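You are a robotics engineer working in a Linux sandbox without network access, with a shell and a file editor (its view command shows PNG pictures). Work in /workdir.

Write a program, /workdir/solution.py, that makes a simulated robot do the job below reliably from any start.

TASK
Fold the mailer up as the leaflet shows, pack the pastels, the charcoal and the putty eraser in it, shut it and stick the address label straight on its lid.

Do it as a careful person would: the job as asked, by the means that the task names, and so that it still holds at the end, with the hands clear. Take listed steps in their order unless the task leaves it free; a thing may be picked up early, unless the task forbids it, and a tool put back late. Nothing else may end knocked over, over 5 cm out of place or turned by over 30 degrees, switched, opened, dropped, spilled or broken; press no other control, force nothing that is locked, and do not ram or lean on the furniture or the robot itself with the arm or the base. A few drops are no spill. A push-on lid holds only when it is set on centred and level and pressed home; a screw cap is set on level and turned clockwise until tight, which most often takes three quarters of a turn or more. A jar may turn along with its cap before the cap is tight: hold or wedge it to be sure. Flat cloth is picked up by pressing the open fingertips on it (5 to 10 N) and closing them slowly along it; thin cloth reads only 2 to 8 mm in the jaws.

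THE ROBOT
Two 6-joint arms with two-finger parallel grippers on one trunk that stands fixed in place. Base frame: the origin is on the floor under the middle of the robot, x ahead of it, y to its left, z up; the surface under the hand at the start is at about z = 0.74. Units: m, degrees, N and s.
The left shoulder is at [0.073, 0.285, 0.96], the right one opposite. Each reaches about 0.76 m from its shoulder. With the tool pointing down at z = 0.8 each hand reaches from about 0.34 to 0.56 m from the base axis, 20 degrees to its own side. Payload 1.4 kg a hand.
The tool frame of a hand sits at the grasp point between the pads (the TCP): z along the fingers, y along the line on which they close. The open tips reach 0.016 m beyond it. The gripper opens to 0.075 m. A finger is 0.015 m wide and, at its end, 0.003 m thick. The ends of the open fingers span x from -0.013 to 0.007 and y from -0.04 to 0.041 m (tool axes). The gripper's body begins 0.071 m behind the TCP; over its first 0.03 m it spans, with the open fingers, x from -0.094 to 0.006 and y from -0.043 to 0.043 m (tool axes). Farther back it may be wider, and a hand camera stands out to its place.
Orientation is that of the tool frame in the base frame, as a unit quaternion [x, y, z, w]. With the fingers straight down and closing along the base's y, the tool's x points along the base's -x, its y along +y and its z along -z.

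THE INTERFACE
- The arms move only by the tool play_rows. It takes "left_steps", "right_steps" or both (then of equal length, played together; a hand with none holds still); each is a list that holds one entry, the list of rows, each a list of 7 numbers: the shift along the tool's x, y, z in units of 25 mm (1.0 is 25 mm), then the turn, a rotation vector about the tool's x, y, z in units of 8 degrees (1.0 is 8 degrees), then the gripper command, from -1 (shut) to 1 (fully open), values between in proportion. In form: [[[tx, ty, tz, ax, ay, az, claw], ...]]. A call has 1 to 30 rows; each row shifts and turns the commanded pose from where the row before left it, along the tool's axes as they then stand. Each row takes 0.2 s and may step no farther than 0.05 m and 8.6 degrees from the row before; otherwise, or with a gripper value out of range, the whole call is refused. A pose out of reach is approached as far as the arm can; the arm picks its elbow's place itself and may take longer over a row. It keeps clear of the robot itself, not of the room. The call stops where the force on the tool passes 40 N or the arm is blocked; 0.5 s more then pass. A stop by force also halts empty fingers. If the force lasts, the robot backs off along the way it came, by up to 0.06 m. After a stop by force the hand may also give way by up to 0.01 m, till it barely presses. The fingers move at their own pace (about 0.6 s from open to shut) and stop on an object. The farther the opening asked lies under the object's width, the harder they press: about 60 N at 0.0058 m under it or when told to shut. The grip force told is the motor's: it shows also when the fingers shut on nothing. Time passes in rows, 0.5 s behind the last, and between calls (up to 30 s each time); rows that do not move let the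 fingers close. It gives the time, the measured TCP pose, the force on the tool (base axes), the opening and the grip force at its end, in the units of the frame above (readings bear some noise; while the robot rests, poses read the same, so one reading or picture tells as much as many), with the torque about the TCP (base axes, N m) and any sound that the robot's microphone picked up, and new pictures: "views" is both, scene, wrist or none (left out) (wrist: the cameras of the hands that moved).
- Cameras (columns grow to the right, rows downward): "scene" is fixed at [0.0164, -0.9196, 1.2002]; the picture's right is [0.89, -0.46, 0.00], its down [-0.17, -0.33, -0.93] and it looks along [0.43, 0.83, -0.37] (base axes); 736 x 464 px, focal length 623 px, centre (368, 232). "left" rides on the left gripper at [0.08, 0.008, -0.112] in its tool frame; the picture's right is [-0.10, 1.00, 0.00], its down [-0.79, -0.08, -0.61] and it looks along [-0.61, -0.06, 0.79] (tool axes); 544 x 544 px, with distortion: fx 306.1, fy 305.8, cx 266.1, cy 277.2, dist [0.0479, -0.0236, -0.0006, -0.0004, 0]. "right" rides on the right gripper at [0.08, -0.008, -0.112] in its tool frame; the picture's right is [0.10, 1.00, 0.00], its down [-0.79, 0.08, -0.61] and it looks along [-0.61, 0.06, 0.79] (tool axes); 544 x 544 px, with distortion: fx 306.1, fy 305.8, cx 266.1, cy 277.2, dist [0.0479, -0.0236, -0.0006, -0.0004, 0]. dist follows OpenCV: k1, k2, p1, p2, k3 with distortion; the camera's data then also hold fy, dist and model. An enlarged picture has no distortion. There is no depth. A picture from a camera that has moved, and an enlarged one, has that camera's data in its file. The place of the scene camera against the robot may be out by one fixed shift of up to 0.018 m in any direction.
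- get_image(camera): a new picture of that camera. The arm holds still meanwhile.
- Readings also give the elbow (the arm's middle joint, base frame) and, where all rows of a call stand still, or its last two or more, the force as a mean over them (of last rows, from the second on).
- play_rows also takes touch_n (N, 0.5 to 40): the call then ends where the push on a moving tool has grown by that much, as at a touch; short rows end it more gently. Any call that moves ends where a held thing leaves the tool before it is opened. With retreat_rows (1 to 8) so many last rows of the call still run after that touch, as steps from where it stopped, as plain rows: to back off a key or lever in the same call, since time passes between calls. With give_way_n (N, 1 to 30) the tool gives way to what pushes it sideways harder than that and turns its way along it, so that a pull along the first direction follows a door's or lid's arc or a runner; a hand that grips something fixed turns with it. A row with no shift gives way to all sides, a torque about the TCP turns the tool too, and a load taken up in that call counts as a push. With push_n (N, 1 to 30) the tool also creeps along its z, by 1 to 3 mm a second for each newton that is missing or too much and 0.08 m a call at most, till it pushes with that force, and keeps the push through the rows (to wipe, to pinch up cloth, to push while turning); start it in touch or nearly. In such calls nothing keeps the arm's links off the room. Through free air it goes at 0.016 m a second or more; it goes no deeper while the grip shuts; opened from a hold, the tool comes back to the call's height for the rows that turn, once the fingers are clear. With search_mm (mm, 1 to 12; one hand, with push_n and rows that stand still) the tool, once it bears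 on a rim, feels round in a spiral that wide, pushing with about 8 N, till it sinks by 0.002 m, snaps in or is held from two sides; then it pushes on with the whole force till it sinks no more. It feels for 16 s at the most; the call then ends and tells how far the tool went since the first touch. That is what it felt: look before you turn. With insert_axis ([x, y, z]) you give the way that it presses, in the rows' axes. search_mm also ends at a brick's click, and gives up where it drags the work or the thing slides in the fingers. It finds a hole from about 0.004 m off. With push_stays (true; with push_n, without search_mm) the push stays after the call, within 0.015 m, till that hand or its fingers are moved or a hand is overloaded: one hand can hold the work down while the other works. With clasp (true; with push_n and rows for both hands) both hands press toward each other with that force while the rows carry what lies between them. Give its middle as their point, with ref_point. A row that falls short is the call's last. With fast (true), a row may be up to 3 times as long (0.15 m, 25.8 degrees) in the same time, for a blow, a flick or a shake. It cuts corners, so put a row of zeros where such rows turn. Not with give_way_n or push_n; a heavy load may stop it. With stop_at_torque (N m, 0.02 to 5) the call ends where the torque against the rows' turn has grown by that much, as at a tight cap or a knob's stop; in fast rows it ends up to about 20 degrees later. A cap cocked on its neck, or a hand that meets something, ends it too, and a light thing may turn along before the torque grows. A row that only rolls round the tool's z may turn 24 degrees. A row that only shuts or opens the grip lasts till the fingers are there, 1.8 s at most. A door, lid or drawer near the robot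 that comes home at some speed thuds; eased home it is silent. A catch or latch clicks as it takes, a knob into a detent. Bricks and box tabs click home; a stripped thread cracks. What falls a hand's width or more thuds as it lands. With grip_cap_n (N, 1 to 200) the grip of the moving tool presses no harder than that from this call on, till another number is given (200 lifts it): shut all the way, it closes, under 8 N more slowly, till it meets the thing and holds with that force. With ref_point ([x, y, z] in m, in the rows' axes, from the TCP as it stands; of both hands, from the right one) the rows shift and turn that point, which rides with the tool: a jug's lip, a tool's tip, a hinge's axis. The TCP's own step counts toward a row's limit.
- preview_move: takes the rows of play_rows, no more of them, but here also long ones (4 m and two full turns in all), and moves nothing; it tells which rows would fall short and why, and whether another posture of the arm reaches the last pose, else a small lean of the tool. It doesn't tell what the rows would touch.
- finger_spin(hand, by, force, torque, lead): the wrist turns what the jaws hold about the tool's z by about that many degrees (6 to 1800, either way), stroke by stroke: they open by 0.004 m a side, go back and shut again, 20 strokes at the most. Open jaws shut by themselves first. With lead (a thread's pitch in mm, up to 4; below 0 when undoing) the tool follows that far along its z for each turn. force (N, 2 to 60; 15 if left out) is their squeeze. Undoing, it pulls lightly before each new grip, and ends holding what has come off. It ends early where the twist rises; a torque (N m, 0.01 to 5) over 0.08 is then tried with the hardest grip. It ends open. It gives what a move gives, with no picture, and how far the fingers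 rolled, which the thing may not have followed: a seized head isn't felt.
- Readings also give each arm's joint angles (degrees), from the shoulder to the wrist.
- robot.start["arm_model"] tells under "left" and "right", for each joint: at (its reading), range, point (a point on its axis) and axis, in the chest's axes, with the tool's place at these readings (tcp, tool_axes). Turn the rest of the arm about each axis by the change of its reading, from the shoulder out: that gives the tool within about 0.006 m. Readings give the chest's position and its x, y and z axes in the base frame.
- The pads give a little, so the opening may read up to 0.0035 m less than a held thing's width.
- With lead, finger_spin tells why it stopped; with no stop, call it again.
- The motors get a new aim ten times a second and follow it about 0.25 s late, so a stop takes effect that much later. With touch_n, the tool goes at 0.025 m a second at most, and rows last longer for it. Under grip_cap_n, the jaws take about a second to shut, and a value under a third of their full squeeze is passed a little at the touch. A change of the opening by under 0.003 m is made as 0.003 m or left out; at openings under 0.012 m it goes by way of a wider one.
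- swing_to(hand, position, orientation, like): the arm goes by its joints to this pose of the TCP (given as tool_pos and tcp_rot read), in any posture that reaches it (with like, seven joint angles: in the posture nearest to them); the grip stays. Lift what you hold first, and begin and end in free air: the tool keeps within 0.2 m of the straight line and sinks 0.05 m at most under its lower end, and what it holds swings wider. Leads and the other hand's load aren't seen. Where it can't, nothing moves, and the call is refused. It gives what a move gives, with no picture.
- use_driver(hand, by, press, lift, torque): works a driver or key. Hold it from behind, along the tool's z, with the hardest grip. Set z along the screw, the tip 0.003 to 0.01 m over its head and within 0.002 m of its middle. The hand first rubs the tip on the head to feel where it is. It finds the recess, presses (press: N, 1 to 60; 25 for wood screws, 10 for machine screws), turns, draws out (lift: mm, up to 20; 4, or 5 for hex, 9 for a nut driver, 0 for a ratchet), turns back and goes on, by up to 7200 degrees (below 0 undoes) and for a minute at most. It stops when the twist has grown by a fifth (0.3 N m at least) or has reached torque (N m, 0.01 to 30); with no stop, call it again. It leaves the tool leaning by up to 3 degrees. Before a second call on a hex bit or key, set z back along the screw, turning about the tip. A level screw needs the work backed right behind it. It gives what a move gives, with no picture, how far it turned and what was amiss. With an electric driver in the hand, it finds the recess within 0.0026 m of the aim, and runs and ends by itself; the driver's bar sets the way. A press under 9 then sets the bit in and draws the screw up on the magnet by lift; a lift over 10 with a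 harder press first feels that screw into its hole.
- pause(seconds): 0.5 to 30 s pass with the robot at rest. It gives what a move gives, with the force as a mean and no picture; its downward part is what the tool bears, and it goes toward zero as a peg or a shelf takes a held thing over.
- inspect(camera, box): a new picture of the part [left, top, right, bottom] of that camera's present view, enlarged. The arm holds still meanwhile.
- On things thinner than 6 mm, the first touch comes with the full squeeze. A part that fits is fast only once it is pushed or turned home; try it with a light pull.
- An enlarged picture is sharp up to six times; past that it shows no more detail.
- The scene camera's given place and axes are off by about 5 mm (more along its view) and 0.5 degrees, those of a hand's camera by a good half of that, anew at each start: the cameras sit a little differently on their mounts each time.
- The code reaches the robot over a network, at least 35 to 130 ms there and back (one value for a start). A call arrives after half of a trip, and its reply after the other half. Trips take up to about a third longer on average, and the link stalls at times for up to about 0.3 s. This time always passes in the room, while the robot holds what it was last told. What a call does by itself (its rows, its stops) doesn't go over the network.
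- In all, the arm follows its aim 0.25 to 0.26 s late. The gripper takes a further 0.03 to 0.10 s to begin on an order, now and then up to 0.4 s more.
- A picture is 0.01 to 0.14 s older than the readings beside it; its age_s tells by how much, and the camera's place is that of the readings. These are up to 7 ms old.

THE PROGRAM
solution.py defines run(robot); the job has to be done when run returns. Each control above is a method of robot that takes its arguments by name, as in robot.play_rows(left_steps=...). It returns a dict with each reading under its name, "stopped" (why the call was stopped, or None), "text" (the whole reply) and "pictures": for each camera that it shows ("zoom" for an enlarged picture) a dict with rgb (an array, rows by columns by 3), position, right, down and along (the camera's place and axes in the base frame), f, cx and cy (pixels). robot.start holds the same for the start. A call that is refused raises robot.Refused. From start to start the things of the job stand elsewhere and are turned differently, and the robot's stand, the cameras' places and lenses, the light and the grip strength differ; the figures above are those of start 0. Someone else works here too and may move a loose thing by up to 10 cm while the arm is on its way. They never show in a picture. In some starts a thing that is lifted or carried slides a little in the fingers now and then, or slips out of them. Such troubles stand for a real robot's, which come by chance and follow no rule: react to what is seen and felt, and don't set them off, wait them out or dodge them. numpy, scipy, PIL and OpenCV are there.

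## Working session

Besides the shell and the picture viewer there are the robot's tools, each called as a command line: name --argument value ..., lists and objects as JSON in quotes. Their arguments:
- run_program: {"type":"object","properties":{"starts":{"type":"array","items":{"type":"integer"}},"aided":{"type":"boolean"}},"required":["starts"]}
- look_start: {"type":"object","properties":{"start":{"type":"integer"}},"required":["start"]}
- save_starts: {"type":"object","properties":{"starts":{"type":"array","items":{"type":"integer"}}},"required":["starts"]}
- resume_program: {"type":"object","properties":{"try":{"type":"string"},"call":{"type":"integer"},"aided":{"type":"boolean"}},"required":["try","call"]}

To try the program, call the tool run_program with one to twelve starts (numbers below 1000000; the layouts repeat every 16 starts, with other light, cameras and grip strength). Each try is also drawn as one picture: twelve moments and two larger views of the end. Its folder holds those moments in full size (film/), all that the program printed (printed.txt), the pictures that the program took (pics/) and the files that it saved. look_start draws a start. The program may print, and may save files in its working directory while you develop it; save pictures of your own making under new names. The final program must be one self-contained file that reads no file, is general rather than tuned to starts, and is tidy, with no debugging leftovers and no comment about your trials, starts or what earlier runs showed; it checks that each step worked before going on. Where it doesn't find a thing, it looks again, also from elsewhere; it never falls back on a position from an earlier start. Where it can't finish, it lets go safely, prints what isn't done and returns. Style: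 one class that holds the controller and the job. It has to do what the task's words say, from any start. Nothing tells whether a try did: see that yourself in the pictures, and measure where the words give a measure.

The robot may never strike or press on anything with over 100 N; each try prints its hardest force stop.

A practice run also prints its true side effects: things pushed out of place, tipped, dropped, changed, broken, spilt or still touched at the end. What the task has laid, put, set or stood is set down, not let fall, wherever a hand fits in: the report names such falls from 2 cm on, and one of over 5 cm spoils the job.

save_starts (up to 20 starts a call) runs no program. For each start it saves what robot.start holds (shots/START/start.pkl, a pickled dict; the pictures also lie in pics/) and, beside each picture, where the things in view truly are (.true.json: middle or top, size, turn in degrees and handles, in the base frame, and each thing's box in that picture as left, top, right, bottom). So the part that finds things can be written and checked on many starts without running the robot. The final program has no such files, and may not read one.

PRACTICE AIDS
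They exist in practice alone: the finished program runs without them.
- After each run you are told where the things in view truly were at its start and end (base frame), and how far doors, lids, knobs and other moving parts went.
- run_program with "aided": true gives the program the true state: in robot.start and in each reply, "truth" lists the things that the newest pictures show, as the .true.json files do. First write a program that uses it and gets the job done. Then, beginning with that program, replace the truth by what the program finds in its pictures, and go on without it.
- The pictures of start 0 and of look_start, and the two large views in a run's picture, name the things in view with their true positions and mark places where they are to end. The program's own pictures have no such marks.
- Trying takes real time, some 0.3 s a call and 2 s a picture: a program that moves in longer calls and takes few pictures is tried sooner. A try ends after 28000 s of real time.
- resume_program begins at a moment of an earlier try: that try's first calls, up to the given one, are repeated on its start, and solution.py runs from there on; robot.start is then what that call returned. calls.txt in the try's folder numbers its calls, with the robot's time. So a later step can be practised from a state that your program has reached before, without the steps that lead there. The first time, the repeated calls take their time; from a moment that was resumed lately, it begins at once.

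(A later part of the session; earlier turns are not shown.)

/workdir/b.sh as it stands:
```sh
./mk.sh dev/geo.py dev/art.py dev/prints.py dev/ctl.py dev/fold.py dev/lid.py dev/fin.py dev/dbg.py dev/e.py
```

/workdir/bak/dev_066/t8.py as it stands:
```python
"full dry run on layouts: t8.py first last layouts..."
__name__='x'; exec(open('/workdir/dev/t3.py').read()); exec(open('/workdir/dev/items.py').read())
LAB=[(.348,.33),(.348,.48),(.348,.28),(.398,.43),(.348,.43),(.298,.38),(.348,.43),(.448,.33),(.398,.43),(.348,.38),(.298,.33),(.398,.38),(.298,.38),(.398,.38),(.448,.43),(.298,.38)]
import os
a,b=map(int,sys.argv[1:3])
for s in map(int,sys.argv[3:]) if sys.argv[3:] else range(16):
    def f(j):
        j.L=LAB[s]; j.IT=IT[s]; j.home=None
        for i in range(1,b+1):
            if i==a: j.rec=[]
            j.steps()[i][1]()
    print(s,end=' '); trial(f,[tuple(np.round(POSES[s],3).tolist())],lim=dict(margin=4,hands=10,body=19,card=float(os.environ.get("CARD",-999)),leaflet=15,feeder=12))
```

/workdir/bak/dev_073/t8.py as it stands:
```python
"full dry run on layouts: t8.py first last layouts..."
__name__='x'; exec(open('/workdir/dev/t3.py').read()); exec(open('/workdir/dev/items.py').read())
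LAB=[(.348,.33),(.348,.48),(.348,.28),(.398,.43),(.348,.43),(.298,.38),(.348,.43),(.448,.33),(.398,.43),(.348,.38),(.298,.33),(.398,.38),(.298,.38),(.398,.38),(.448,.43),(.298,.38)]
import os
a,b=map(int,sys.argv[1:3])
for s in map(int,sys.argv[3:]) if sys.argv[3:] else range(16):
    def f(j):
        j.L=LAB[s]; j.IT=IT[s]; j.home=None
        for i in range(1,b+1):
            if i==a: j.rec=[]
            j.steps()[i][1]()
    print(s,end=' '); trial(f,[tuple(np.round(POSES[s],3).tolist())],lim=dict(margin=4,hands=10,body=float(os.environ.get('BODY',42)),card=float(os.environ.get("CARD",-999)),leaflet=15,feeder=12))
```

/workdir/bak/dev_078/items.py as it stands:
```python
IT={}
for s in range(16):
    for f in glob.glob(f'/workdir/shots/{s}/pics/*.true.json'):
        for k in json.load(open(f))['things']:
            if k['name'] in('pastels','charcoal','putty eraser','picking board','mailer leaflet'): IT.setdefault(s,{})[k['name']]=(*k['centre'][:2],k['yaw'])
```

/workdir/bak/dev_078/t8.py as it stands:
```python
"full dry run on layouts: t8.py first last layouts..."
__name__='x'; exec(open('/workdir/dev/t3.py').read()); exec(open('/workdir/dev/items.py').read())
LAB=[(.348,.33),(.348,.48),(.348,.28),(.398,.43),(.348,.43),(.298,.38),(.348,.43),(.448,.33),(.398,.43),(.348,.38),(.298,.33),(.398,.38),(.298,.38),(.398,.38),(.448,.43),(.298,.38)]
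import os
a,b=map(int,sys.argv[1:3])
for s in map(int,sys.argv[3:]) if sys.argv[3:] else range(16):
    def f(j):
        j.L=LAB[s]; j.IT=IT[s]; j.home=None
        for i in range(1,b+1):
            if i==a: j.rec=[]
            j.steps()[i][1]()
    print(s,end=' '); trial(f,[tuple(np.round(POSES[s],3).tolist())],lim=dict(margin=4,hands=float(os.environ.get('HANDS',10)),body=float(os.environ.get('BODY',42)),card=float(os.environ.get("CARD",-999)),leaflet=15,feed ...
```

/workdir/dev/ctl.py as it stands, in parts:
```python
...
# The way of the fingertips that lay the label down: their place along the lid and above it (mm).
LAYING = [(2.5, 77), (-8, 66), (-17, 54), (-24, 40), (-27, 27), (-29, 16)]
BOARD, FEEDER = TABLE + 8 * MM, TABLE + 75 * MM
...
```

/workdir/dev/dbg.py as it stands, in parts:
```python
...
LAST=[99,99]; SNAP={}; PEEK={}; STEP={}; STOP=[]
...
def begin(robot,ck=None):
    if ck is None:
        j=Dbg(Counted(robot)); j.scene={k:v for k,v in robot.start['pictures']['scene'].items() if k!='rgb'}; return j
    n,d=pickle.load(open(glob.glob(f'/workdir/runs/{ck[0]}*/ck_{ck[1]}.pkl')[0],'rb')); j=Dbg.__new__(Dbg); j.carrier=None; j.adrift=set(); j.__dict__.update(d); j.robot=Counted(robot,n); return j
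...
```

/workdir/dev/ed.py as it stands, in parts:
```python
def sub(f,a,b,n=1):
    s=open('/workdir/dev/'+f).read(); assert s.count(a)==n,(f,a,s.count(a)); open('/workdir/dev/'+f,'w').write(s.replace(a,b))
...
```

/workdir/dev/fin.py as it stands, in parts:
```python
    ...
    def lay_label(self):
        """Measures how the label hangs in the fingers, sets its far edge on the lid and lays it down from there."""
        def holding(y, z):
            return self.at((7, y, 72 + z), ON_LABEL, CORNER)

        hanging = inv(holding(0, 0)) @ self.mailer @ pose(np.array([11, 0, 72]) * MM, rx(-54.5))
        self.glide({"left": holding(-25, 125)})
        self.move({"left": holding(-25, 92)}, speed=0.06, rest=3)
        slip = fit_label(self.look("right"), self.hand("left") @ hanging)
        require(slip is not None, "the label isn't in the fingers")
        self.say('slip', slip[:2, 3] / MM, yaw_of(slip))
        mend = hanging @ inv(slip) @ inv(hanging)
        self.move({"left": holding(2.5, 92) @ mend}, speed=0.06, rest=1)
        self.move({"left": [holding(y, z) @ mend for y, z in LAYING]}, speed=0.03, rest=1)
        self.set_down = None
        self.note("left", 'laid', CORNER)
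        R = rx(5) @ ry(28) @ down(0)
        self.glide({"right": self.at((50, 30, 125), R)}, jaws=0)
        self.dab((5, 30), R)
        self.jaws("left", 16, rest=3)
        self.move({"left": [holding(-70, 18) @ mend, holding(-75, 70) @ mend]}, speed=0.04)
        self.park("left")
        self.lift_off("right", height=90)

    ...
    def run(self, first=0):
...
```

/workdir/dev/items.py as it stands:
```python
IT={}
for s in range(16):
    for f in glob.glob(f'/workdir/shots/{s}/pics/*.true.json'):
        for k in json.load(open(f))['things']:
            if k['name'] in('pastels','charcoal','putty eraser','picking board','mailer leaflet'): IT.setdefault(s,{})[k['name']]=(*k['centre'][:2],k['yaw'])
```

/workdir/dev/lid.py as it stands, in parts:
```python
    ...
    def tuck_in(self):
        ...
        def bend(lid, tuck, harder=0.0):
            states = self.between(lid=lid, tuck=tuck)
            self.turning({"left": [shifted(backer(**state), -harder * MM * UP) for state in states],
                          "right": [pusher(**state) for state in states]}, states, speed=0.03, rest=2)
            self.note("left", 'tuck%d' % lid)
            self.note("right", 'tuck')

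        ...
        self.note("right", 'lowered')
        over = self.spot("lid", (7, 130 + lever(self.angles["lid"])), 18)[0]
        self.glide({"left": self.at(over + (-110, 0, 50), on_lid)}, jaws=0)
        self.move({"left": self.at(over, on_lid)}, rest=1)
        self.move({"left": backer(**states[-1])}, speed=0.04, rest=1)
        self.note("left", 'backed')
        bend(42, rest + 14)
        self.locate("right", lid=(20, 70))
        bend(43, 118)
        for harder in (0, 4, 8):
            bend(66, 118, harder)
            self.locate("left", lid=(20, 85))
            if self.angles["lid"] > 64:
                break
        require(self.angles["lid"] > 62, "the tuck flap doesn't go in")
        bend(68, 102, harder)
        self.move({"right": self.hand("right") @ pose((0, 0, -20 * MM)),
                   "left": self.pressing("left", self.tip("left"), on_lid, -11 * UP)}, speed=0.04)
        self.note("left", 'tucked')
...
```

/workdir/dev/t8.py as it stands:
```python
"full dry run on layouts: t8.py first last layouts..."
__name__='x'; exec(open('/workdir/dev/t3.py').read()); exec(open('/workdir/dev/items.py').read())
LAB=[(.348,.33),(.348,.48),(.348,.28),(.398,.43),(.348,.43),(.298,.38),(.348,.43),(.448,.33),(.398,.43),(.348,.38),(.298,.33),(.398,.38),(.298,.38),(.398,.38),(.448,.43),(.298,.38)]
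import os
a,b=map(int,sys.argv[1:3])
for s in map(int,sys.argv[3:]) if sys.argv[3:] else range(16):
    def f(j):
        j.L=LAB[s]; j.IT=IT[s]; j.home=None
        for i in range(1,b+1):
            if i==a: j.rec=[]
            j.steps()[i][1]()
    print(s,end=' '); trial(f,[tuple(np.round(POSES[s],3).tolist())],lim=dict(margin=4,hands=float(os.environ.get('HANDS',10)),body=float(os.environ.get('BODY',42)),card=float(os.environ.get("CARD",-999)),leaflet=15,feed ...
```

```bash
cd /workdir; cat dev/fold.py; cat mk.sh f.sh
```

```text
    # ------------------------------------------------------------ ways to handle card

    def crease(self, name, **angles):
        """A crease's frame (mm) in the mailer's: x along it, y toward its flap when flat, z to the inner side."""
        panel = PANELS[name]
        frame = panel_poses({**self.angles, **angles})[panel.parent] @ pose(
            panel.pivot, np.column_stack([panel.axis, np.cross(UP, panel.axis), UP]))
        return pose(frame[:3, 3] / MM, frame[:3, :3])

    def hover(self, h, point, R, height=110, **options):
        self.glide({h: self.at((point[0], point[1], height), R)}, **options)

    def hold(self, h, point, R, force=22, height=110):
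        """Pins the mailer to the table with the shut fingertips."""
        self.hover(h, point, R, height, jaws=0)
        self.move({h: self.at((*point, 10), R)}, rest=1)
        self.move({h: [self.at((*point, 2), R), self.pressing(h, (*point, 3), R, (0, 0, -force))]}, speed=0.04)
        self.pin = np.array([*point, 3.0])
        self.note(h, 'hold')

    def lift_off(self, *hands, height=110):
        """Takes the load off the hands, then lifts them straight up."""
        rests = {h: self.hand(h) for h in hands}
        self.move({h: [shifted(T, (0, 0, 5 * MM)), shifted(T, (0, 0, TABLE + height * MM - apply(T, POINT)[2]))]
                   for h, T in rests.items()})

    def toward_pin(self, point, force, most=0.6):
        """The force, with its level part turned toward the finger that holds the mailer so that this won't spin."""
        level, way = force * (1, 1, 0), unit((self.pin - point) * (1, 1, 0))
        side = np.cross(UP, level)
        return force + side * np.clip(way @ side / max(way @ level, 1e-6), -most, most)

    def drag(self, goal, across, level):
        """Slides the mailer to `goal` under a fingertip of each hand, `across` from its middle and at that `level` (mm)."""
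        ahead = {h: 350 + level - apply(self.mailer, (s * across * MM, 0, 0))[0] / MM for h, s in SIDE.items()}
        spots = {h: np.array([s * across, np.clip(ahead[h], -40, max(40, ahead[h] - level - 55)), level]) for h, s in SIDE.items()}
        R = {h: ry(SIDE[h] * 10) @ rx(5) @ down(-90) for h in HANDS}
        self.glide({h: self.at(spots[h] + (0, 0, 100 - level / 2), R[h]) for h in HANDS}, jaws=0, rest=2)
        self.locate("right")
        self.move({h: self.at(spots[h] + (0, 0, 7), R[h]) for h in HANDS}, rest=1)
        self.move({h: self.pressing(h, spots[h], R[h], (0, 0, -9)) for h in HANDS}, speed=0.04)
        start, paths, touch = self.mailer, {h: [] for h in HANDS}, {h: self.tip(h) * MM for h in HANDS}
        for u in np.linspace(0, 1, 6):
            self.mailer = blend(start, goal, u)
            for h in HANDS:
                way = (apply(goal, spots[h] * MM) - apply(start, spots[h] * MM)) @ self.mailer[:3, :3]
                pull = 6 * way / max(np.linalg.norm(way), 10 * MM)
                paths[h].append(self.pressing(h, spots[h], R[h], pull + (0, 0, -9)))
        self.mailer = start
        self.move(paths, speed=0.08, rest=1)
        self.mailer = goal
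        for _ in range(5):
            miss = {h: (apply(goal, touch[h]) - apply(self.hand(h), POINT)) * (1, 1, 0) for h in HANDS}
            if max(map(np.linalg.norm, miss.values())) < 3 * MM:
                break
            self.move({h: shifted(self.goal[h], miss[h]) for h in HANDS}, speed=0.05)
        self.lift_off(*HANDS, height=110 + level / 2)

    def at_home(self, within):
        miss = inv(self.home) @ self.mailer
        return np.linalg.norm(miss[:2, 3]) < within * MM and abs(yaw_of(miss)) < within / 2.8

    def slide_home(self, across, level, within):
        for _ in range(4):
            if self.at_home(within):
                return
            self.drag(self.home, across, level)
            self.park("left")
            self.side_view("right")
        require(self.at_home(1.5 * within), "the mailer won't slide to its working place")

    def pry(self, h, name, along, edge, upright, rise, slack=2.5, press=28):
        """Lifts a flat flap with one hand: a fingertip pins the card at the crease, the other squeezes the flap's
        cut edge, and the hand rolls about the first."""
        C, gap = self.crease(name), min(edge + 6, 74)
        axis, out = C[:3, 0], C[:3, 1]
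        side = np.sign(upright[:, 1] @ out)
        corner = -0.007 * np.sign(upright[2, 0]) * (abs(upright[2, 0]) > 0.1)
        outer, R = np.array([corner, side * gap / 2 * MM, TIP]), turn(axis, -2.4) @ upright
        middle, foot = outer * (1, 0, 1), apply(C, (along, edge + slack, -1.5))

        def rolled(angle):
            return self.pressing(h, pin, turn(axis, angle) @ R, -press * UP, inner, crease_moment(name, angle) * axis)

        self.glide({h: self.at(foot + 100 * UP, rx(15) @ R, outer)}, jaws=gap)
        for bias in (1.2, 1.2, 1.5, 0.9, 1.2, 1.5):
            self.move({h: self.at(foot + 30 * UP, R, outer)}, jaws=gap, rest=2)
            self.locate(h)
            over = self.at(foot + 7 * UP, R, outer)
            self.move({h: over}, speed=0.08, rest=1)
            self.settle(h, over, local=outer)
            spot = apply(inv(self.mailer) @ self.goal[h], middle) / MM * (1, 1, 0) - 1.5 * UP
            self.move({h: [self.at(spot, R, middle)] * 3 + [self.pressing(h, spot, R, (3 - press) * UP, middle, moment * axis)
                                                            for moment in (0.3, bias)]}, speed=0.03, rest=1)
            self.note(h, 'down', outer)
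            self.move({h: shifted(self.goal[h], np.clip(self.force(h)[2] - press, -6, 4) / 2 * MM * UP)})
            self.jaws(h, gap - 20, grip_cap_n=9, rest=6)
            inner = np.array([corner, -side * self.gap(h) / 2, TIP])
            pin, spare = self.tip(h, inner) * (1, 1, 0) + 3 * UP, self.gap(h) / MM - edge
            self.note(h, 'pinned', inner)
            if spare > -5:
                flex = self.goal[h][:3, 3] - rolled(0)[:3, 3]
                for angles, squeeze in (((2, 4, 8), 9), (np.linspace(8, rise, 7), 13)):
                    self.turning({h: [shifted(rolled(angle), flex * (1 - angle / rise)) for angle in angles]},
                                 [{name: angle} for angle in angles], speed=0.06, rest=1, grip_cap_n=squeeze)
                    self.note(h, 'pried' if squeeze > 9 else 'lifted', inner)
                if self.gap(h) > (edge - 9) * MM:
                    self.dwell(h, 'held', 8)
                    self.angles[name] = 15
                    return
            self.angles[name] = 0
            self.withdraw(h, opening=gap, by=25)
            foot = foot + out * (2.5 if spare < -13 else min(spare + 1.5, 0))
        raise Unfinished(f"the {name} flap can't be lifted")

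    def hook(self, h, name, along, edge, upright, end, depth=12):
        """Hooks the shut fingers behind the edge of a flap that stands a little up, and pulls it up to `end`."""
        C, begin = self.crease(name), self.angles[name]
        axis, out = C[:3, 0], C[:3, 1]

        def behind(angle, off=0.0):
            roll = turn(axis, np.interp(angle, (begin, 40, 100), (0, 3, 55)))
            point = apply(C @ pose(R=rx(angle)), (along, edge, -1.5)) + roll @ ((3.5 + off) * out - depth * UP)
            return point + UP * max(0, 3 - point[2]), roll @ upright

        point, R = behind(begin, 2)
        self.hover(h, point, R, height=70, jaws=0)
        self.move({h: self.at(point + 35 * UP, R)}, rest=2)
        self.locate(h, **{name: (0, 40)})
        begin = self.angles[name]
        point, R = behind(begin, 2)
        self.move({h: self.at(point + 20 * UP, R)}, rest=1)
        self.settle(h, self.at(point + 20 * UP, R))
        self.move({h: self.at(point, R)}, speed=0.05, rest=1)
        self.note(h, 'behind')
        angles, path = np.linspace(begin, end, 11), []
        for angle in angles:
            point, R = behind(angle)
            pull = max(crease_moment(name, angle, begin) / (edge * MM), 2)
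            force = C[:3, :3] @ rx(angle) @ (0, -pull * np.interp(angle, (70, 100), (1, 2)), pull)
            path.append(self.pressing(h, point, R, self.toward_pin(point, force, np.interp(angle, (70, 100), (0.6, 0)))))
        self.turning({h: path}, [{name: angle} for angle in angles], speed=0.06)
        self.note(h, 'hooked')
        lag = np.linalg.norm(apply(self.goal[h], POINT) - apply(self.hand(h), POINT))
        require(lag > 12 * MM, f"the fingers have slipped off the {name} wall")

    def turning(self, paths, states, **options):
        """Moves the hands while the creases pass through these states."""
        self.move(paths, **options)
        self.angles.update(states[-1])

    def withdraw(self, *hands, opening, by):
        """Unloads the hands, opens them and draws them back along their fingers."""
        poses = {h: self.hand(h) for h in hands}
        self.move({h: T @ pose((0, 0, -2 * MM)) for h, T in poses.items()}, jaws=opening, grip_cap_n=200, rest=2)
        self.move({h: T @ pose((0, 0, -by * MM)) for h, T in poses.items()})

    def fold(self, h, name, along, edge, upright, end, leans=(0, 20)):
        """Gets under a flap that stands a little up and carries it round to the angle `end`."""
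        C = self.crease(name)
        out = C[:3, 1]
        self.hover(h, apply(C, (along, edge + 10, 0)), turn(C[:3, 0], -leans[0]) @ upright, jaws=0, rest=2)
        self.locate(h, **{name: (0, 100)})
        begin = self.angles[name]
        depth = min(14.0, edge * np.sin(np.radians(begin)) - 6.5)
        path, angles = [], np.linspace(begin, end, int((end - begin) / 9) + 2)
        for angle in angles:
            flap = C @ pose(R=rx(angle))
            R = turn(C[:3, 0], -np.interp(angle, (begin, 70), leans)) @ upright
            slant = np.radians(max(80 - angle, 0))
            point = apply(flap, (along, edge - depth * np.cos(slant), -3.5 - depth * np.sin(slant)))
            force = flap[:3, :3] @ (0, -2, crease_moment(name, angle, begin) / ((edge - depth / 2) * MM))
            path.append(self.pressing(h, point, R, self.toward_pin(point, force)))
            if angle == begin:
                self.move({h: self.at(point + 13 * out + 20 * UP, R)})
                self.move({h: self.at(point + 11 * out, R)}, speed=0.05)
        self.turning({h: path}, [{name: angle} for angle in angles], speed=0.08)
        self.dwell(h, 'folded')
        back = [apply(C @ pose(R=rx(angle)), (along, reach, -3.5)) for angle, reach in
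                ((end - 20, edge - depth + 3), (end - 45, edge), (end - 65, edge + 25))]
        self.turning({h: [self.at(point, R) for point in back]},
                     [{name: angle} for angle in (end - 20, end - 45, 0.6 * end)], speed=0.1)
        self.note(h, 'let go')

    def dwell(self, h, tag, seconds=20):
        self.take(self.robot.pause(seconds=seconds))
        self.note(h, tag)

    def held(self, grip, **angles):
        """The hand's pose in the mailer's frame (mm) when it has `grip` and the creases stand at `angles`."""
        T = panel_poses({**self.angles, **angles})[grip.panel] @ grip.pose
        return T[:3, 3] / MM, T[:3, :3]

    def pinch(self, h, grip, opening=45, **angles):
        """Comes down along a flap and takes it by its faces, which sets its crease to `angles`."""
        now, (point, R) = self.held(grip)[0], self.held(grip, **angles)
        self.glide({h: self.at(now - 100 * R[:, 2], R)}, jaws=opening, grip_cap_n=200)
        self.move({h: self.at(now, R)}, rest=1)
        self.holding[h] = grip.panel
        self.turning({h: [self.at(point, R)]}, [angles], jaws=0, speed=0.04, rest=3)
        self.note(h, 'pinched')
        require(MM < self.gap(h) < 9 * MM, f"the fingers have missed the {grip.panel} panel")

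    def against(self, name, angle, spot, R, off=0.0):
        """Where the shut fingertips are when they lie against a flap's outer face at `spot` of the flat blank."""
        P = panel_poses({**self.angles, name: angle})[name]
        ribs = RIBS @ R.T @ P[:3, :3] + np.array([*spot, 0]) * MM
        over = inside(PANELS[name].shape, ribs[:, :2])
        return apply(P, (spot[0] * MM, spot[1] * MM, -ribs[over, 2].max() - off * MM)) / MM, P[:3, 2]

    def push_round(self, h, name, spot, turned, end, way_in):
        """Pushes a flap that stands in the air round its crease and holds it there till the fold has set."""
        rest, C = self.angles.get(name, 0), self.crease(name)
        radius = np.linalg.norm(np.cross(np.array([*spot, 1.5]) * MM - PANELS[name].pivot, PANELS[name].axis))
        start = self.against(name, rest, spot, turned(rest), off=15)[0]
        self.glide({h: self.at(start + way_in, turned(rest))}, jaws=0)
        self.move({h: self.at(start, turned(rest))}, rest=1)
        self.note(h, 'behind')
        angles, path = np.linspace(rest, end, int((end - rest) / 10) + 2), []
        for angle in angles:
            point, normal = self.against(name, angle, spot, turned(angle))
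            path.append(self.pressing(h, point, turned(angle), normal * crease_moment(name, min(angle - rest, 50)) / radius))
        self.turning({h: path}, [{name: angle} for angle in angles], speed=0.08)
        for _ in range(3):
            miss = (point - self.tip(h)) @ normal
            self.note(h, 'miss %.0f' % miss)
            if miss < 2:
                break
            self.move({h: shifted(self.goal[h], self.mailer[:3, :3] @ normal * min(1.5 * miss, 12) * MM)}, speed=0.05)
        self.dwell(h, 'bent')
        angles = np.linspace(end, 0.6 * end - 15, 6)[1:]
        self.turning({h: [self.at(self.against(name, angle, spot, turned(angle))[0], turned(angle)) for angle in angles]},
                     [{name: max(angle, 0.6 * end)} for angle in angles])
        self.move({h: shifted(self.goal[h] @ pose((0, 0, -35 * MM)), 25 * MM * UP)})
        self.note(h, 'let go')

    def clamp(self, h, lean=25, front=89):
        """Holds the mailer by its front wall, slides it to its working place and presses it to the table."""
        s = SIDE[h]
        if self.holding.get(h) != "front" or h in self.adrift:
            self.release(*HANDS)
            self.clamping = grip_on("front", (s * 45, -105), (-s * np.tan(np.radians(lean)), 1), (s, 0))
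            self.pinch(h, self.clamping, front=89)
        elif self.at_home(10):
            return
        self.carrier, grip = None, self.clamping
        self.mailer = self.home
        self.move({h: self.at(*self.held(grip, front=89))}, speed=0.06, rest=1)
        self.turning({h: [self.pressing(h, *self.held(grip, front=front), -18 * UP)]}, [{"front": front}], speed=0.04)
        self.attach(h)
        self.pin = self.held(grip)[0]
        self.note(h, 'clamped')

    def release(self, *hands):
        """Has these hands let go of the front wall or the lid and stand back."""
        for h in hands:
            panel = self.holding.pop(h, None)
            if self.carrier and self.carrier[0] == h:
                self.carrier = None
            if panel == "lid":
                T, way = self.hand(h), (self.mailer[:3, 0] * SIDE[h] * 95 + 35 * UP) * MM
                upright = pose(T[:3, 3], self.at(*self.held(LID_GRIP[h], back=88, lid=-8))[:3, :3])
                self.move({h: T}, jaws=75, rest=3)
                self.move({h: shifted(upright, way)})
            elif panel:
                self.withdraw(h, opening=35, by=60 if panel == "front" else 75)
            self.park(h)

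    def leave(self, h, height=150):
        self.lift_off(h, height=height)
        self.park(h)

    # ------------------------------------------------------------ the steps

    def square_up(self):
        """Lays the blank square in the free space between the label feeder and the goods."""
        if self.label is None:
            self.find_label()
        self.work_at(0.37)
        self.slide_home(130, 3, within=7)

    def work_at(self, x, aside=0.0, yaw=-90):
        y = self.label[1, 3] - 0.35
        self.home = flat_pose(min(x, self.label[0, 3] + 0.08), np.clip(y + aside, min(y, -0.09), max(y, 0.13)), yaw)

    def front_wall(self, h):
        g, s = OTHER[h], SIDE[h]
        if self.angles["front"] < 9:
            self.square_up()
            self.park(g)
            self.pry(h, "front", -s * 40, 70.3, ry(s * 25) @ down(90 - 90 * s), 41, slack=0.5)
            self.withdraw(h, opening=75, by=25)
            self.glide({h: self.at((s * 60, -90, 130), down(90 - 90 * s))}, rest=2)
            self.locate(h, front=(0, 40))
            self.park(h)
            require(self.angles["front"] > 8, "the front wall has fallen flat again")
        self.hold(g, (-s * 42, 24), rx(5) @ ry(-s * 38) @ down(90 + 90 * s), height=110)
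        self.fold(h, "front", -s * 32, 70.3, ry(s * 30) @ down(90 - 90 * s), 156)
        self.leave(h, 130)
        self.lift_off(g, height=130)
        self.angles.update(fearL=-26, fearR=-26)
        self.side_view(g, front=(0, 125))
        require(self.angles["front"] > 72, "the front wall doesn't stand")

    def fold_ear(self, h, name, spot, turned, way_in, look):
        look(h, **{name: (-50, 110)})
        if self.angles[name] < 70:
            self.push_round(h, name, spot, turned, 138, way_in)
            self.lift_off(h, height=120)
            look(h, **{name: (-50, 120)})
        require(self.angles[name] > 66, "an ear isn't folded in")

    def front_ear(self, h):
        s = SIDE[h]

        def turned(angle):
            swing, out, forward = (np.interp(angle, (-30, 10, 40, 120), k)
                                   for k in ((64, 42, 35, 35), (28, 32, 35, 35), (3, 10, 8, 0)))
            return rx(forward) @ ry(s * out) @ down(-90 + s * swing)

        self.work_at(0.405)
        self.clamp(OTHER[h], front=86.5)
        self.fold_ear(h, "fear" + h[0].upper(), (s * 135, -85), turned, (s * 40, 0, 60), self.side_view)

    def back_wall(self, h):
        """One hand pulls the wall upright by its ear; the other then takes the lid by a wing and bends the wall over."""
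        g, s = OTHER[h], SIDE[h]
        self.work_at(0.37)
        if self.angles["back"] < 38:
            self.clamp(g)
            self.park(h)
            if self.angles["back"] < 9:
                self.pry(h, "back", s * 108, 67.6, down(90 - 90 * s), 38)
                self.withdraw(h, opening=75, by=45)
            self.hook(h, "back", s * 116, 67, ry(s * 25) @ down(90 - 90 * s), 104)
            self.release(g)
            self.angles["back"] = 98
            self.note(h, 'alone')
            self.pinch(g, LID_GRIP[g], 75)
            self.move({g: self.propping(g, 98, 0, 50, 12), h: self.hand(h) @ pose((0, 0, -3 * MM))}, speed=0.05)
            self.move({h: self.goal[h] @ pose((0, 0, -40 * MM))})
            self.leave(h, 170)
        else:
            self.take_lid(g)
        self.note(g, 'has it')
        states = np.linspace((98, 0), (140, -34), 6)[1:]
        self.turning({g: [self.propping(g, a, b, 0.55 * a, 14) for a, b in states]},
                     [{"back": a, "lid": b} for a, b in states], speed=0.06)
        self.dwell(g, 'bent')
        states = np.linspace((140, -34), (92, -24), 6)[1:]
        self.turning({g: [self.propping(g, a, b, 82, 12) for a, b in states]},
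                     [{"back": a, "lid": b} for a, b in states], speed=0.06, rest=2)
        self.note(g, 'propped')
        self.attach(g)

    def take_lid(self, h):
        if self.holding.get(h) != "lid":
            self.release(*HANDS)
            self.pinch(h, LID_GRIP[h], 75, back=88, lid=-8)
        elif h not in self.adrift:
            return
        self.carrier = None
        self.turning({h: [self.propping(h, 92, -24, 82, 12)]}, [{"back": 92, "lid": -24}], speed=0.05)
        self.attach(h)

    def propping(self, h, back, lid, rest, weight):
        """The pose in which a hand that pinches the lid holds the back wall at an angle and presses it to the table."""
        point, R = self.held(LID_GRIP[h], back=back, lid=lid)
        wall, hinge = crease_moment("back", back, rest), crease_moment("lid", lid)
        arm = rx(back) @ (0, 0.0711, 0)
        force = np.array([0, (-weight * arm[1] - wall + hinge) / arm[2], -weight])
        moment = np.array([hinge, 0, 0]) - np.cross(point * MM - arm - (point[0] * MM, 0.059, 0), force)
        return self.pressing(h, point, R, force, moment=moment)

    def prop(self, h):
        """Holds the mailer by its lid, with the back wall upright, and slides it to its working place."""
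        self.take_lid(h)
        for _ in range(3):
            self.side_view(OTHER[h], back=(50, 115), lid=(-40, 30))
            if self.at_home(8):
                break
            goal = self.home @ inv(self.mailer) @ self.goal[h]
            self.move({h: [blend(self.goal[h], goal, 1.8), goal]}, speed=0.04, rest=1)
            self.note(h, 'rehomed')

    def true_up(self, h, **doubt):
        """Looks at the back wall, which the other hand holds, and has that hand set it upright."""
        g = OTHER[h]
        for _ in range(4):
            self.side_view(h, back=(50, 115), lid=(-40, 30), **doubt)
            miss = self.angles["back"] - (88.5 if self.angles["bear" + h[0].upper()] > 66 else 87)
            if abs(miss) < 2.5:
                break
            self.move({g: shifted(self.goal[g], self.mailer[:3, 1] * np.clip(miss, -12, 12) * MM)}, speed=0.04)

    def back_ear(self, h, look):
        s = SIDE[h]

        def turned(angle):
            swing, out, forward = (np.interp(angle, (-15, 25, 70, 120), k)
                                   for k in ((-20, -5, 30, 55), (52, 56, 45, 45), (-8, 18, 32, 24)))
            return rx(forward) @ ry(s * out) @ down(-90 + s * swing)

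        self.fold_ear(h, "bear" + h[0].upper(), (s * 134, 97), turned, (s * 42, -5, 32), look)

    def beside(self, h, x, z, lean, push=0, lift=0, deep=False):
        """A pose over a side; in a `deep` one the whole inner wall fits between the fingers."""
        s, (y, R) = SIDE[h], (-22, rx(-10) @ OVER_SIDE) if deep else (-8, OVER_SIDE)
        return self.pressing(h, (s * x, y, z), ry(s * lean) @ R, np.array([s * push, 0, lift]))

    def trace(self, h, way, deep=False, **options):
        names = [part + h[0].upper() for part in ("outer", "top", "inner")]
        self.turning({h: [self.beside(h, *row[:3], *row[4:6], deep) for row in way]},
                     [dict(zip(names, row[6:])) for row in way], jaws=[row[3] for row in way], **options)

    def raise_side(self, h):
        """Pries the side's end up, gets a finger behind it and swings the whole side up."""
        name = "inner" + h[0].upper()
        if self.angles[name] < 9:
            self.pry(h, name, 8 * SIDE[h], 68, OVER_SIDE, 42, slack=3.5)
            self.withdraw(h, opening=75, by=30)
        self.glide({h: self.beside(h, 225, 100, 0)}, jaws=72, grip_cap_n=200, rest=2)
        self.locate(h, **{name: (0, 40)})
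        require(self.angles[name] > 8, "the inner wall has fallen flat again")
        start = self.beside(h, *RAISING[0, :3])
        self.move({h: shifted(start, 30 * MM * UP)})
        self.move({h: start}, speed=0.06, rest=1)
        self.settle(h, start, within=1.5 * MM, tries=2)
        self.note(h, 'behind')
        self.trace(h, RAISING[1:], speed=0.06)
        self.note(h, 'raised')

    def crease_side(self, h):
        """Pinches the side down to the crease at its top and bends it there, so that it will fold at both creases."""
        self.glide({h: self.beside(h, *RAISING[-1, :3], deep=True)})
        self.trace(h, CREASING[:1], deep=True, speed=0.08, rest=1)
        self.note(h, 'inserted')
        self.settle(h, self.goal[h], within=2 * MM, tries=1)
        self.jaws(h, 0, rest=4)
        self.note(h, 'pinched')
        require(MM < self.gap(h) < 9 * MM, f"the fingers have missed the {h} side")
        self.trace(h, CREASING[1:], deep=True, speed=0.06)
        self.note(h, 'creased')

    def roll_side(self, h):
        """One finger rolls the inner wall over the ears while the other backs the outer wall; both then squeeze it home."""
        self.glide({h: self.beside(h, *ROLLING[0, :3])}, jaws=60, grip_cap_n=200)
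        self.trace(h, ROLLING[1:], speed=0.045, rest=3)
        self.note(h, 'forked')
        self.trace(h, [(95, 15, 0, 0, 0, 0, 90, 80, 100)], rest=5)
        self.note(h, 'squeezed')
        self.jaws(h, 0, grip_cap_n=14, rest=2)
        self.trace(h, [(95, 12, 0, 0, 0, -force, 90, 85, 95) for force in (10, 18)], speed=0.03, rest=1)
        self.note(h, 'slid')
        self.withdraw(h, opening=30, by=90)

    def side_wall(self, h):
        outer, top, inner = (self.angles[part + h[0].upper()] for part in ("outer", "top", "inner"))
        self.park(h)
        if outer < 15:
            self.raise_side(h)
            self.crease_side(h)
        elif top + inner < 45:
            self.glide({h: self.beside(h, 215, 135, 33)}, jaws=60, grip_cap_n=200)
            self.crease_side(h)
        self.roll_side(h)

    def press_side(self, h):
        s, names = SIDE[h], [part + h[0].upper() for part in ("outer", "top", "inner")]
        R = rx(8) @ down(90 - 90 * s)
        self.glide({h: self.at((s * 95, 0, 100), R)}, jaws=0)
        self.move({h: self.at((s * 95, 0, 81), R)}, rest=1)
        self.turning({h: [self.pressing(h, (s * 94, 0, 74), R, -force * UP) for force in (5, 28)]},
                     [dict(zip(names, (90, 88, 92)))] * 2, speed=0.03, rest=1)
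        self.note(h, 'pressed')
        self.lift_off(h, height=130)

    def side(self, h):
        """Folds a back ear in and rolls that side over its ears, while the other hand holds the mailer."""
        g, tag = OTHER[h], h[0].upper()
        if self.locked:
            self.work_at(min(0.37, self.label[0, 3] + 0.04), SIDE[h] * 0.04, -94 if h == "right" else -90)
            self.clamp(g)
        else:
            self.prop(g)
        look = self.side_view if self.locked else self.true_up
        if self.angles["bear" + tag] < 66:
            self.back_ear(h, look)
        else:
            look(h)
        if self.locked:
            self.work_at(0.37, SIDE[h] * 0.04)
            self.clamp(g)
        else:
            self.move({g: shifted(self.goal[g], -4 * MM * UP)})
        self.clicks = 0
        self.side_wall(h)
        if self.locked:
            self.release(g)
        for _ in range(2):
            self.press_side(h)
            if self.clicks:
                break
        else:
            self.angles.update({"top" + tag: 35, "inner" + tag: 70})
            self.side_view(h, **{"outer" + tag: (0, 95)})
            require(self.angles["outer" + tag] > 80, f"the {h} side's tabs haven't clicked home")
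        self.lock(front=89.4, back=89.5, **{part + tag: angle for part, angle in SIDE_HOME.items()})
        self.park(h)
        self.release(g)
        self.side_view(h, lid=(-40, 30))

    def lock(self, **angles):
        self.angles.update(angles)
        self.locked.update(angles)
#!/bin/bash
cd /workdir; cat "$@" > solution.py; python3 -m py_compile solution.py && echo built
#!/bin/bash
sed 's/play_rows  //; s/hand out of reach, approached as far as the arm can: row [0-9]* (//; s/the arm would meet the robot.s //; s/M([^)]*,t0) //; s/; the commanded pose is now the measured one//g; s/(the readings are from after the stop)//g' | cut -c1-${1:-140}
```

```bash
cd /workdir; cat > /tmp/p.py <<'EOF'
exec(open('dev/ed.py').read())
sub('dev/ctl.py','LAYING = [(2.5, 77), (-8, 66), (-17, 54), (-24, 40), (-27, 27), (-29, 16)]','LAYING = [(6.5, 77), (-4, 66), (-13, 54), (-20, 40), (-23, 27), (-25, 16)]')
sub('dev/fin.py','holding(2.5, 92) @ mend','holding(6.5, 92) @ mend')
sub('dev/fin.py','[holding(-70, 18) @ mend, holding(-75, 70) @ mend]','[holding(-67, 18) @ mend, holding(-73, 70) @ mend]')
sub('dev/lid.py','bend(43, 118)','bend(43, 115)')
sub('dev/lid.py','bend(66, 118, harder)','bend(66, 115, harder)')
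EOF
cat dev/ed.py; python3 /tmp/p.py; cat > dev/e.py <<'EOF'
def exp(robot):
    LAST[:]=99,4; begin(robot).run()
EOF
./b.sh; cp -r dev bak/dev_085; nproc; df -h /workdir | tail -1; du -sh runs
```

```text
def sub(f,a,b,n=1):
    s=open('/workdir/dev/'+f).read(); assert s.count(a)==n,(f,a,s.count(a)); open('/workdir/dev/'+f,'w').write(s.replace(a,b))
def redef(f,name,new):
    import re
    s=open('/workdir/dev/'+f).read(); m=re.search(r'^( *)def '+name+r'\(.*?(?=^\n+(?:\1(?:def |# --)|\S)|\Z)',s,re.S|re.M); assert m,name
    open('/workdir/dev/'+f,'w').write(s[:m.start()]+new.strip('\n')+'\n'+s[m.end():])
built
2
/dev/vda        252G  3.9G   78G   5% /
2.5G	runsTraceback (most recent call last):
  File "/tmp/p.py", line 2, in <module>
    sub('dev/ctl.py','LAYING = [(2.5, 77), (-8, 66), (-17, 54), (-24, 40), (-27, 27), (-29, 16)]','LAYING = [(6.5, 77), (-4, 66), (-13, 54), (-20, 40), (-23, 27), (-25, 16)]')
    ~~~^^^^^^^^^^^^^^^^^^^^^^^^^^^^^^^^^^^^^^^^^^^^^^^^^^^^^^^^^^^^^^^^^^^^^^^^^^^^^^^^^^^^^^^^^^^^^^^^^^^^^^^^^^^^^^^^^^^^^^^^^^^^^^^^^^^^^^^^^^^^^^^^^^^^^^^^^^^^^^^^^^^^^^^^
  File "<string>", line 2, in sub
FileNotFoundError: [Errno 2] No such file or directory: '/workdir/dev/dev/ctl.py'
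```

```bash
cd /workdir; sed -i "s#'dev/\(ctl\|fin\|lid\)#'\1#" /tmp/p.py; python3 /tmp/p.py && ./b.sh; rm -r bak/dev_085; cp -r dev bak/dev_085; grep -c '6.5, 92\|43, 115' solution.py; time python3 dev/t8.py 0 99 5 2>&1 | tail -30 | cut -c1-170
```

```text
built
2
5 (0.252, 0.032, -71.665)
Traceback (most recent call last):
  File "/workdir/dev/t8.py", line 12, in <module>
    print(s,end=' '); trial(f,[tuple(np.round(POSES[s],3).tolist())],lim=dict(margin=4,hands=float(os.environ.get('HANDS',10)),body=float(os.environ.get('BODY',42)),card=
                      ~~~~~^^^^^^^^^^^^^^^^^^^^^^^^^^^^^^^^^^^^^^^^^^^^^^^^^^^^^^^^^^^^^^^^^^^^^^^^^^^^^^^^^^^^^^^^^^^^^^^^^^^^^^^^^^^^^^^^^^^^^^^^^^^^^^^^^^^^^^^^^^^^^^^
  File "<string>", line 68, in trial
  File "/workdir/dev/t8.py", line 11, in f
    j.steps()[i][1]()
    ~~~~~~~~~^^^
IndexError: list index out of range
real	0m3.354s
user	0m3.433s
sys	0m0.042s
```

```bash
cd /workdir; cat dev/t8.py; python3 dev/t8.py 1 17 5 2>&1 | tail -30 | cut -c1-900
```

```text
"full dry run on layouts: t8.py first last layouts..."
__name__='x'; exec(open('/workdir/dev/t3.py').read()); exec(open('/workdir/dev/items.py').read())
LAB=[(.348,.33),(.348,.48),(.348,.28),(.398,.43),(.348,.43),(.298,.38),(.348,.43),(.448,.33),(.398,.43),(.348,.38),(.298,.33),(.398,.38),(.298,.38),(.398,.38),(.448,.43),(.298,.38)]
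import os
a,b=map(int,sys.argv[1:3])
for s in map(int,sys.argv[3:]) if sys.argv[3:] else range(16):
    def f(j):
        j.L=LAB[s]; j.IT=IT[s]; j.home=None
        for i in range(1,b+1):
            if i==a: j.rec=[]
            j.steps()[i][1]()
    print(s,end=' '); trial(f,[tuple(np.round(POSES[s],3).tolist())],lim=dict(margin=4,hands=float(os.environ.get('HANDS',10)),body=float(os.environ.get('BODY',42)),card=float(os.environ.get("CARD",-999)),leaflet=15,feeder=12))
5 (0.252, 0.032, -71.665)
   body 39 drag:451<slide_home<square_up l
   body 33 drag:452<slide_home<square_up l
   body 33 drag:461<slide_home<square_up l
   body 31 pry:507<front_wall l
   body 34 jaws:288<pry<front_wall l
   body 36 pry:515<front_wall l
   body 40 fold:587<front_wall l
   feeder 7 push_round:645<fold_ear<back_ear<side l
   feeder -3 pry:507<raise_side<side_wall<side l
   feeder 0 jaws:288<pry<raise_side<side_wall<side l
   feeder 2 pry:515<raise_side<side_wall<side l
   body 37 pry:515<raise_side<side_wall<side r
   body 37 withdraw:566<raise_side<side_wall<side r
   body 35 withdraw:567<raise_side<side_wall<side r
   feeder 10 raise_side:838<side_wall<side l
   leaflet 15 release:674<side r
   body 24 feel_down:1102<pick<pack r
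   body 24 feel_down:1103<pick<pack r
   body 27 pick:1117<pack r
   body 27 jaws:288<pick<pack r
   hands 8 shut:1066 
   body 24 take_label:1178<stick_label l
   body 29 take_label:1181<stick_label l
   feeder 7 take_label:1181<stick_label l
```

run_program --starts '[0,1,5,10,4,6,8,9,11,12,15,18]' --aided true

```text
start 0: the program ran to its end; ended at 1470 s after 742 calls; force stops 0; side effects: none; picture: runs/085_start0/film.png
truly, at the start (base frame, m): mailer middle [0.307, -0.049, 0.741], turned -68.0 degrees; pastels middle [0.428, -0.384, 0.757], turned -81.0 degrees; mailer inside top [0.311, -0.048, 0.743], turned -68.0 degrees; charcoal middle [0.354, -0.392, 0.756], turned -87.0 degrees; putty eraser middle [0.291, -0.409, 0.756], turned -76.0 degrees; label middle [0.348, 0.33, 0.815], turned -90.0 degrees; mailer left outer wall middle [0.257, 0.075, 0.741], turned to -0.0 degrees (shut 90.0, open 0.0); mailer right inner wall middle [0.386, -0.245, 0.741], turned to 0.0 degrees (shut 90.0, open 0.0); mailer front wall middle [0.22, -0.084, 0.741], turned to 0.0 degrees (shut 90.0, open 0.0); picking board middle [0.364, -0.391, 0.744], turned -84.0 degrees; mailer left front ear middle [0.175, 0.029, 0.741], turned to -0.0 degrees (shut 90.0, open 0.0); mailer right wall top middle [0.371, -0.21, 0.741], turned to 0.0 degrees (shut 90.0, open 0.0); mailer back wall middle [0.395, -0.014, 0.741], turned to -0.0 degrees (shut 90.0, open 0.0); mailer left wall top middle [0.243, 0.111, 0.741], turned to 0.0 degrees (shut 90.0, open 0.0); mailer right front ear middle [0.266, -0.197, 0.741], turned to -0.0 degrees (shut 90.0, open 0.0); mailer left back ear middle [0.348, 0.098, 0.741], turned to 0.0 degrees (shut 90.0, open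 0.0)
truly, at the end (base frame, m): label middle [0.403, 0.036, 0.812], turned -97.0 degrees; mailer right wall top middle [0.391, -0.051, 0.813], turned to 85.9 degrees (shut 90.0, open 0.0); mailer right front ear middle [0.359, -0.047, 0.776], turned to 89.5 degrees (shut 90.0, open 0.0); mailer right lid wing middle [0.394, -0.044, 0.784], turned to 89.2 degrees (shut 90.0, open 0.0); mailer right outer wall middle [0.391, -0.055, 0.777], turned to 89.6 degrees (shut 90.0, open 0.0); mailer right inner wall middle [0.392, -0.048, 0.778], turned to 93.5 degrees (shut 90.0, open 0.0); label feeder middle [0.374, 0.33, 0.777], turned -90.0 degrees; mailer lid middle [0.403, 0.043, 0.81], turned to 91.3 degrees (shut 90.0, open 0.0); mailer front wall middle [0.344, 0.051, 0.777], turned to 89.4 degrees (shut 90.0, open 0.0); mailer tuck flap middle [0.347, 0.05, 0.776], turned to 88.3 degrees (shut 90.0, open 0.0); mailer back wall middle [0.461, 0.036, 0.777], turned to 91.0 degrees (shut 90.0, open 0.0); mailer left wall top middle [0.415, 0.138, 0.813], turned to 88.5 degrees (shut 90.0, open 0.0); folded orange t-shirt middle [0.372, 0.535, 0.771], turned -89.0 degrees; mailer left front ear middle [0.382, 0.142, 0.776], turned to 89.5 degrees (shut 90.0, open 0.0); mailer left lid wing middle [0.415, 0.13, 0.784], turned to 89.2 degrees (shut 90.0, open 0.0); mailer left outer wall middle [0.415, 0.141, 0.777], turned to 89.6 degrees (shut 90.0, open 0.0)
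truly, parts that move: mailer left outer wall turns from 90 (shut) to 0 (open) degrees: -0 at the start, -0 to 90.3 on the way, 89.6 at the end; mailer right inner wall turns from 90 (shut) to 0 (open) degrees: 0 at the start, 0 to 109.9 on the way, 93.5 at the end; mailer front wall turns from 90 (shut) to 0 (open) degrees: 0 at the start, 0 to 152.9 on the way, 89.4 at the end; mailer left front ear turns from 90 (shut) to 0 (open) degrees: -0 at the start, -51.3 to 137.5 on the way, 89.5 at the end; mailer right wall top turns from 90 (shut) to 0 (open) degrees: 0 at the start, -0.2 to 89.1 on the way, 85.9 at the end; mailer back wall turns from 90 (shut) to 0 (open) degrees: -0 at the start, -0 to 144 on the way, 91 at the end; mailer left wall top turns from 90 (shut) to 0 (open) degrees: 0 at the start, -1 to 99.4 on the way, 88.5 at the end; mailer right front ear turns from 90 (shut) to 0 (open) degrees: -0 at the start, -51.3 to 139.6 on the way, 89.5 at the end
Trouble: the label isn't seen on the lid
Trouble: the label isn't seen on the lid
Trouble: the label isn't seen on the lid
Trouble: the label isn't seen on the lid
Not done: press the label on

start 1: the program ran to its end; ended at 516 s after 230 calls; force stops 1, the hardest at 62 N; side effects: kit mailer lid is still touched; kit mailer right dust is still touched; picture: runs/085_start1/film.png
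truly, at the start (base frame, m): mailer middle [0.401, 0.117, 0.741], turned -88.0 degrees; pastels middle [0.435, -0.28, 0.757], turned -111.0 degrees; mailer inside top [0.405, 0.117, 0.743], turned -88.0 degrees; charcoal middle [0.366, -0.25, 0.756], turned -117.0 degrees; putty eraser middle [0.304, -0.233, 0.756], turned -106.0 degrees; label middle [0.348, 0.48, 0.815], turned -90.0 degrees; mailer right inner wall middle [0.409, -0.094, 0.741], turned to 0.0 degrees (shut 90.0, open 0.0); mailer right front ear middle [0.313, -0.007, 0.741], turned to -0.0 degrees (shut 90.0, open 0.0); mailer right wall top middle [0.408, -0.055, 0.741], turned to 0.0 degrees (shut 90.0, open 0.0); mailer front wall middle [0.307, 0.114, 0.741], turned to 0.0 degrees (shut 90.0, open 0.0); mailer right outer wall middle [0.406, -0.017, 0.741], turned to -0.0 degrees (shut 90.0, open 0.0); mailer left front ear middle [0.304, 0.235, 0.741], turned to -0.0 degrees (shut 90.0, open 0.0); picking board middle [0.376, -0.254, 0.744], turned -114.0 degrees; mailer left outer wall middle [0.396, 0.251, 0.741], turned to -0.0 degrees (shut 90.0, open 0.0); mailer left wall top middle [0.395, 0.29, 0.741], turned to 0.0 degrees (shut 90.0, open 0.0); mailer right back ear middle [0.499, -0.001, 0.741], turned to 0.0 degrees (shut 90.0, open 0.0)
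truly, at the end (base frame, m): mailer middle [0.385, 0.131, 0.742], turned -93.0 degrees; pastels middle [0.435, -0.28, 0.757], turned -111.0 degrees; mailer inside top [0.389, 0.131, 0.743], turned -93.0 degrees; charcoal middle [0.366, -0.25, 0.756], turned -117.0 degrees; putty eraser middle [0.304, -0.233, 0.756], turned -106.0 degrees; label middle [0.348, 0.48, 0.815], turned -90.0 degrees; mailer right lid wing middle [0.467, 0.014, 0.864], turned to 1.4 degrees (shut 90.0, open 0.0); mailer lid middle [0.473, 0.127, 0.864], turned to -25.1 degrees (shut 90.0, open 0.0); mailer right back ear middle [0.444, 0.007, 0.775], turned to -9.9 degrees (shut 90.0, open 0.0); mailer tuck flap middle [0.514, 0.125, 0.943], turned to -1.0 degrees (shut 90.0, open 0.0); mailer back wall middle [0.446, 0.128, 0.777], turned to 88.0 degrees (shut 90.0, open 0.0); mailer left lid wing middle [0.479, 0.24, 0.864], turned to -0.6 degrees (shut 90.0, open 0.0); mailer right front ear middle [0.338, 0.033, 0.781], turned to 78.7 degrees (shut 90.0, open 0.0); mailer right outer wall middle [0.379, -0.003, 0.742], turned to 0.0 degrees (shut 90.0, open 0.0); mailer right wall top middle [0.377, -0.041, 0.742], turned to 0.0 degrees (shut 90.0, open 0.0); mailer left front ear middle [0.348, 0.23, 0.781], turned to 85.4 degrees (shut 90.0, open 0.0)
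truly, parts that move: mailer right inner wall turns from 90 (shut) to 0 (open) degrees: 0 at the start, 0 to 0 on the way, -0 at the end; mailer right front ear turns from 90 (shut) to 0 (open) degrees: -0 at the start, -48.8 to 132.8 on the way, 78.7 at the end; mailer right wall top turns from 90 (shut) to 0 (open) degrees: 0 at the start, 0 to 0.1 on the way, 0 at the end; mailer front wall turns from 90 (shut) to 0 (open) degrees: 0 at the start, 0 to 152.2 on the way, 74.5 at the end; mailer right outer wall turns from 90 (shut) to 0 (open) degrees: -0 at the start, -0 to 0.6 on the way, 0 at the end; mailer left front ear turns from 90 (shut) to 0 (open) degrees: -0 at the start, -48.8 to 144 on the way, 85.4 at the end; mailer left outer wall turns from 90 (shut) to 0 (open) degrees: -0 at the start, -0.4 to 0.5 on the way, 0 at the end; mailer left wall top turns from 90 (shut) to 0 (open) degrees: 0 at the start, 0 to 0.5 on the way, 0.5 at the end
Trouble: stopped in row 2 (left hand): the force on the tool passed its limit at 62 N (the readings are from after the stop); the commanded pose is now the measured one
Trouble: the right hand can't reach [0.472 0.028 0.848]
Trouble: the right hand can't reach [0.476 0.031 0.848]
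Trouble: the right hand can't reach [0.471 0.031 0.848]
Trouble: the left hand can't reach [0.477 0.311 0.824]: [-17.  76.  38.  91.  45. -14.]

start 5: the program ran to its end; ended at 644 s after 275 calls; force stops 0; side effects: kit mailer lid is still touched; kit mailer right dust is still touched; picture: runs/085_start5/film.png
truly, at the start (base frame, m): mailer middle [0.252, 0.032, 0.741], turned -72.0 degrees; pastels middle [0.391, -0.285, 0.757], turned -67.0 degrees; mailer inside top [0.256, 0.033, 0.743], turned -72.0 degrees; charcoal middle [0.32, -0.311, 0.756], turned -73.0 degrees; putty eraser middle [0.263, -0.342, 0.756], turned -62.0 degrees; label middle [0.298, 0.38, 0.815], turned -90.0 degrees; mailer back wall middle [0.342, 0.062, 0.741], turned to -0.0 degrees (shut 90.0, open 0.0); picking board middle [0.329, -0.307, 0.744], turned -70.0 degrees; mailer left back ear middle [0.302, 0.177, 0.741], turned to 0.0 degrees (shut 90.0, open 0.0); mailer lid middle [0.43, 0.091, 0.741], turned to -0.0 degrees (shut 90.0, open 0.0); mailer leaflet middle [0.579, -0.335, 0.873], turned -90.0 degrees; mailer right back ear middle [0.378, -0.054, 0.741], turned to 0.0 degrees (shut 90.0, open 0.0); mailer left outer wall middle [0.21, 0.159, 0.741], turned to -0.0 degrees (shut 90.0, open 0.0); mailer left lid wing middle [0.394, 0.199, 0.741], turned to 0.0 degrees (shut 90.0, open 0.0); mailer right inner wall middle [0.318, -0.168, 0.741], turned to 0.0 degrees (shut 90.0, open 0.0); mailer right lid wing middle [0.465, -0.017, 0.741], turned to 0.0 degrees (shut 90.0, open 0.0)
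truly, at the end (base frame, m): mailer middle [0.352, 0.024, 0.743], turned -88.0 degrees; pastels middle [0.4, -0.317, 0.757], turned -75.0 degrees; mailer inside top [0.356, 0.025, 0.744], turned -88.0 degrees; charcoal middle [0.327, -0.332, 0.756], turned -82.0 degrees; putty eraser middle [0.266, -0.355, 0.756], turned -71.0 degrees; label middle [0.298, 0.38, 0.815], turned -90.0 degrees; mailer right lid wing middle [0.463, -0.084, 0.862], turned to 2.4 degrees (shut 90.0, open 0.0); mailer lid middle [0.461, 0.029, 0.86], turned to -8.7 degrees (shut 90.0, open 0.0); mailer right back ear middle [0.43, -0.094, 0.774], turned to -10.5 degrees (shut 90.0, open 0.0); mailer tuck flap middle [0.502, 0.031, 0.94], turned to 1.4 degrees (shut 90.0, open 0.0); mailer back wall middle [0.423, 0.027, 0.776], turned to 71.0 degrees (shut 90.0, open 0.0); mailer right front ear middle [0.321, -0.075, 0.779], turned to 80.8 degrees (shut 90.0, open 0.0); mailer right outer wall middle [0.356, -0.11, 0.744], turned to 0.2 degrees (shut 90.0, open 0.0); mailer right wall top middle [0.357, -0.148, 0.745], turned to 0.1 degrees (shut 90.0, open 0.0); mailer left front ear middle [0.315, 0.122, 0.777], turned to 82.0 degrees (shut 90.0, open 0.0); mailer left lid wing middle [0.458, 0.142, 0.859], turned to -0.5 degrees (shut 90.0, open 0.0)
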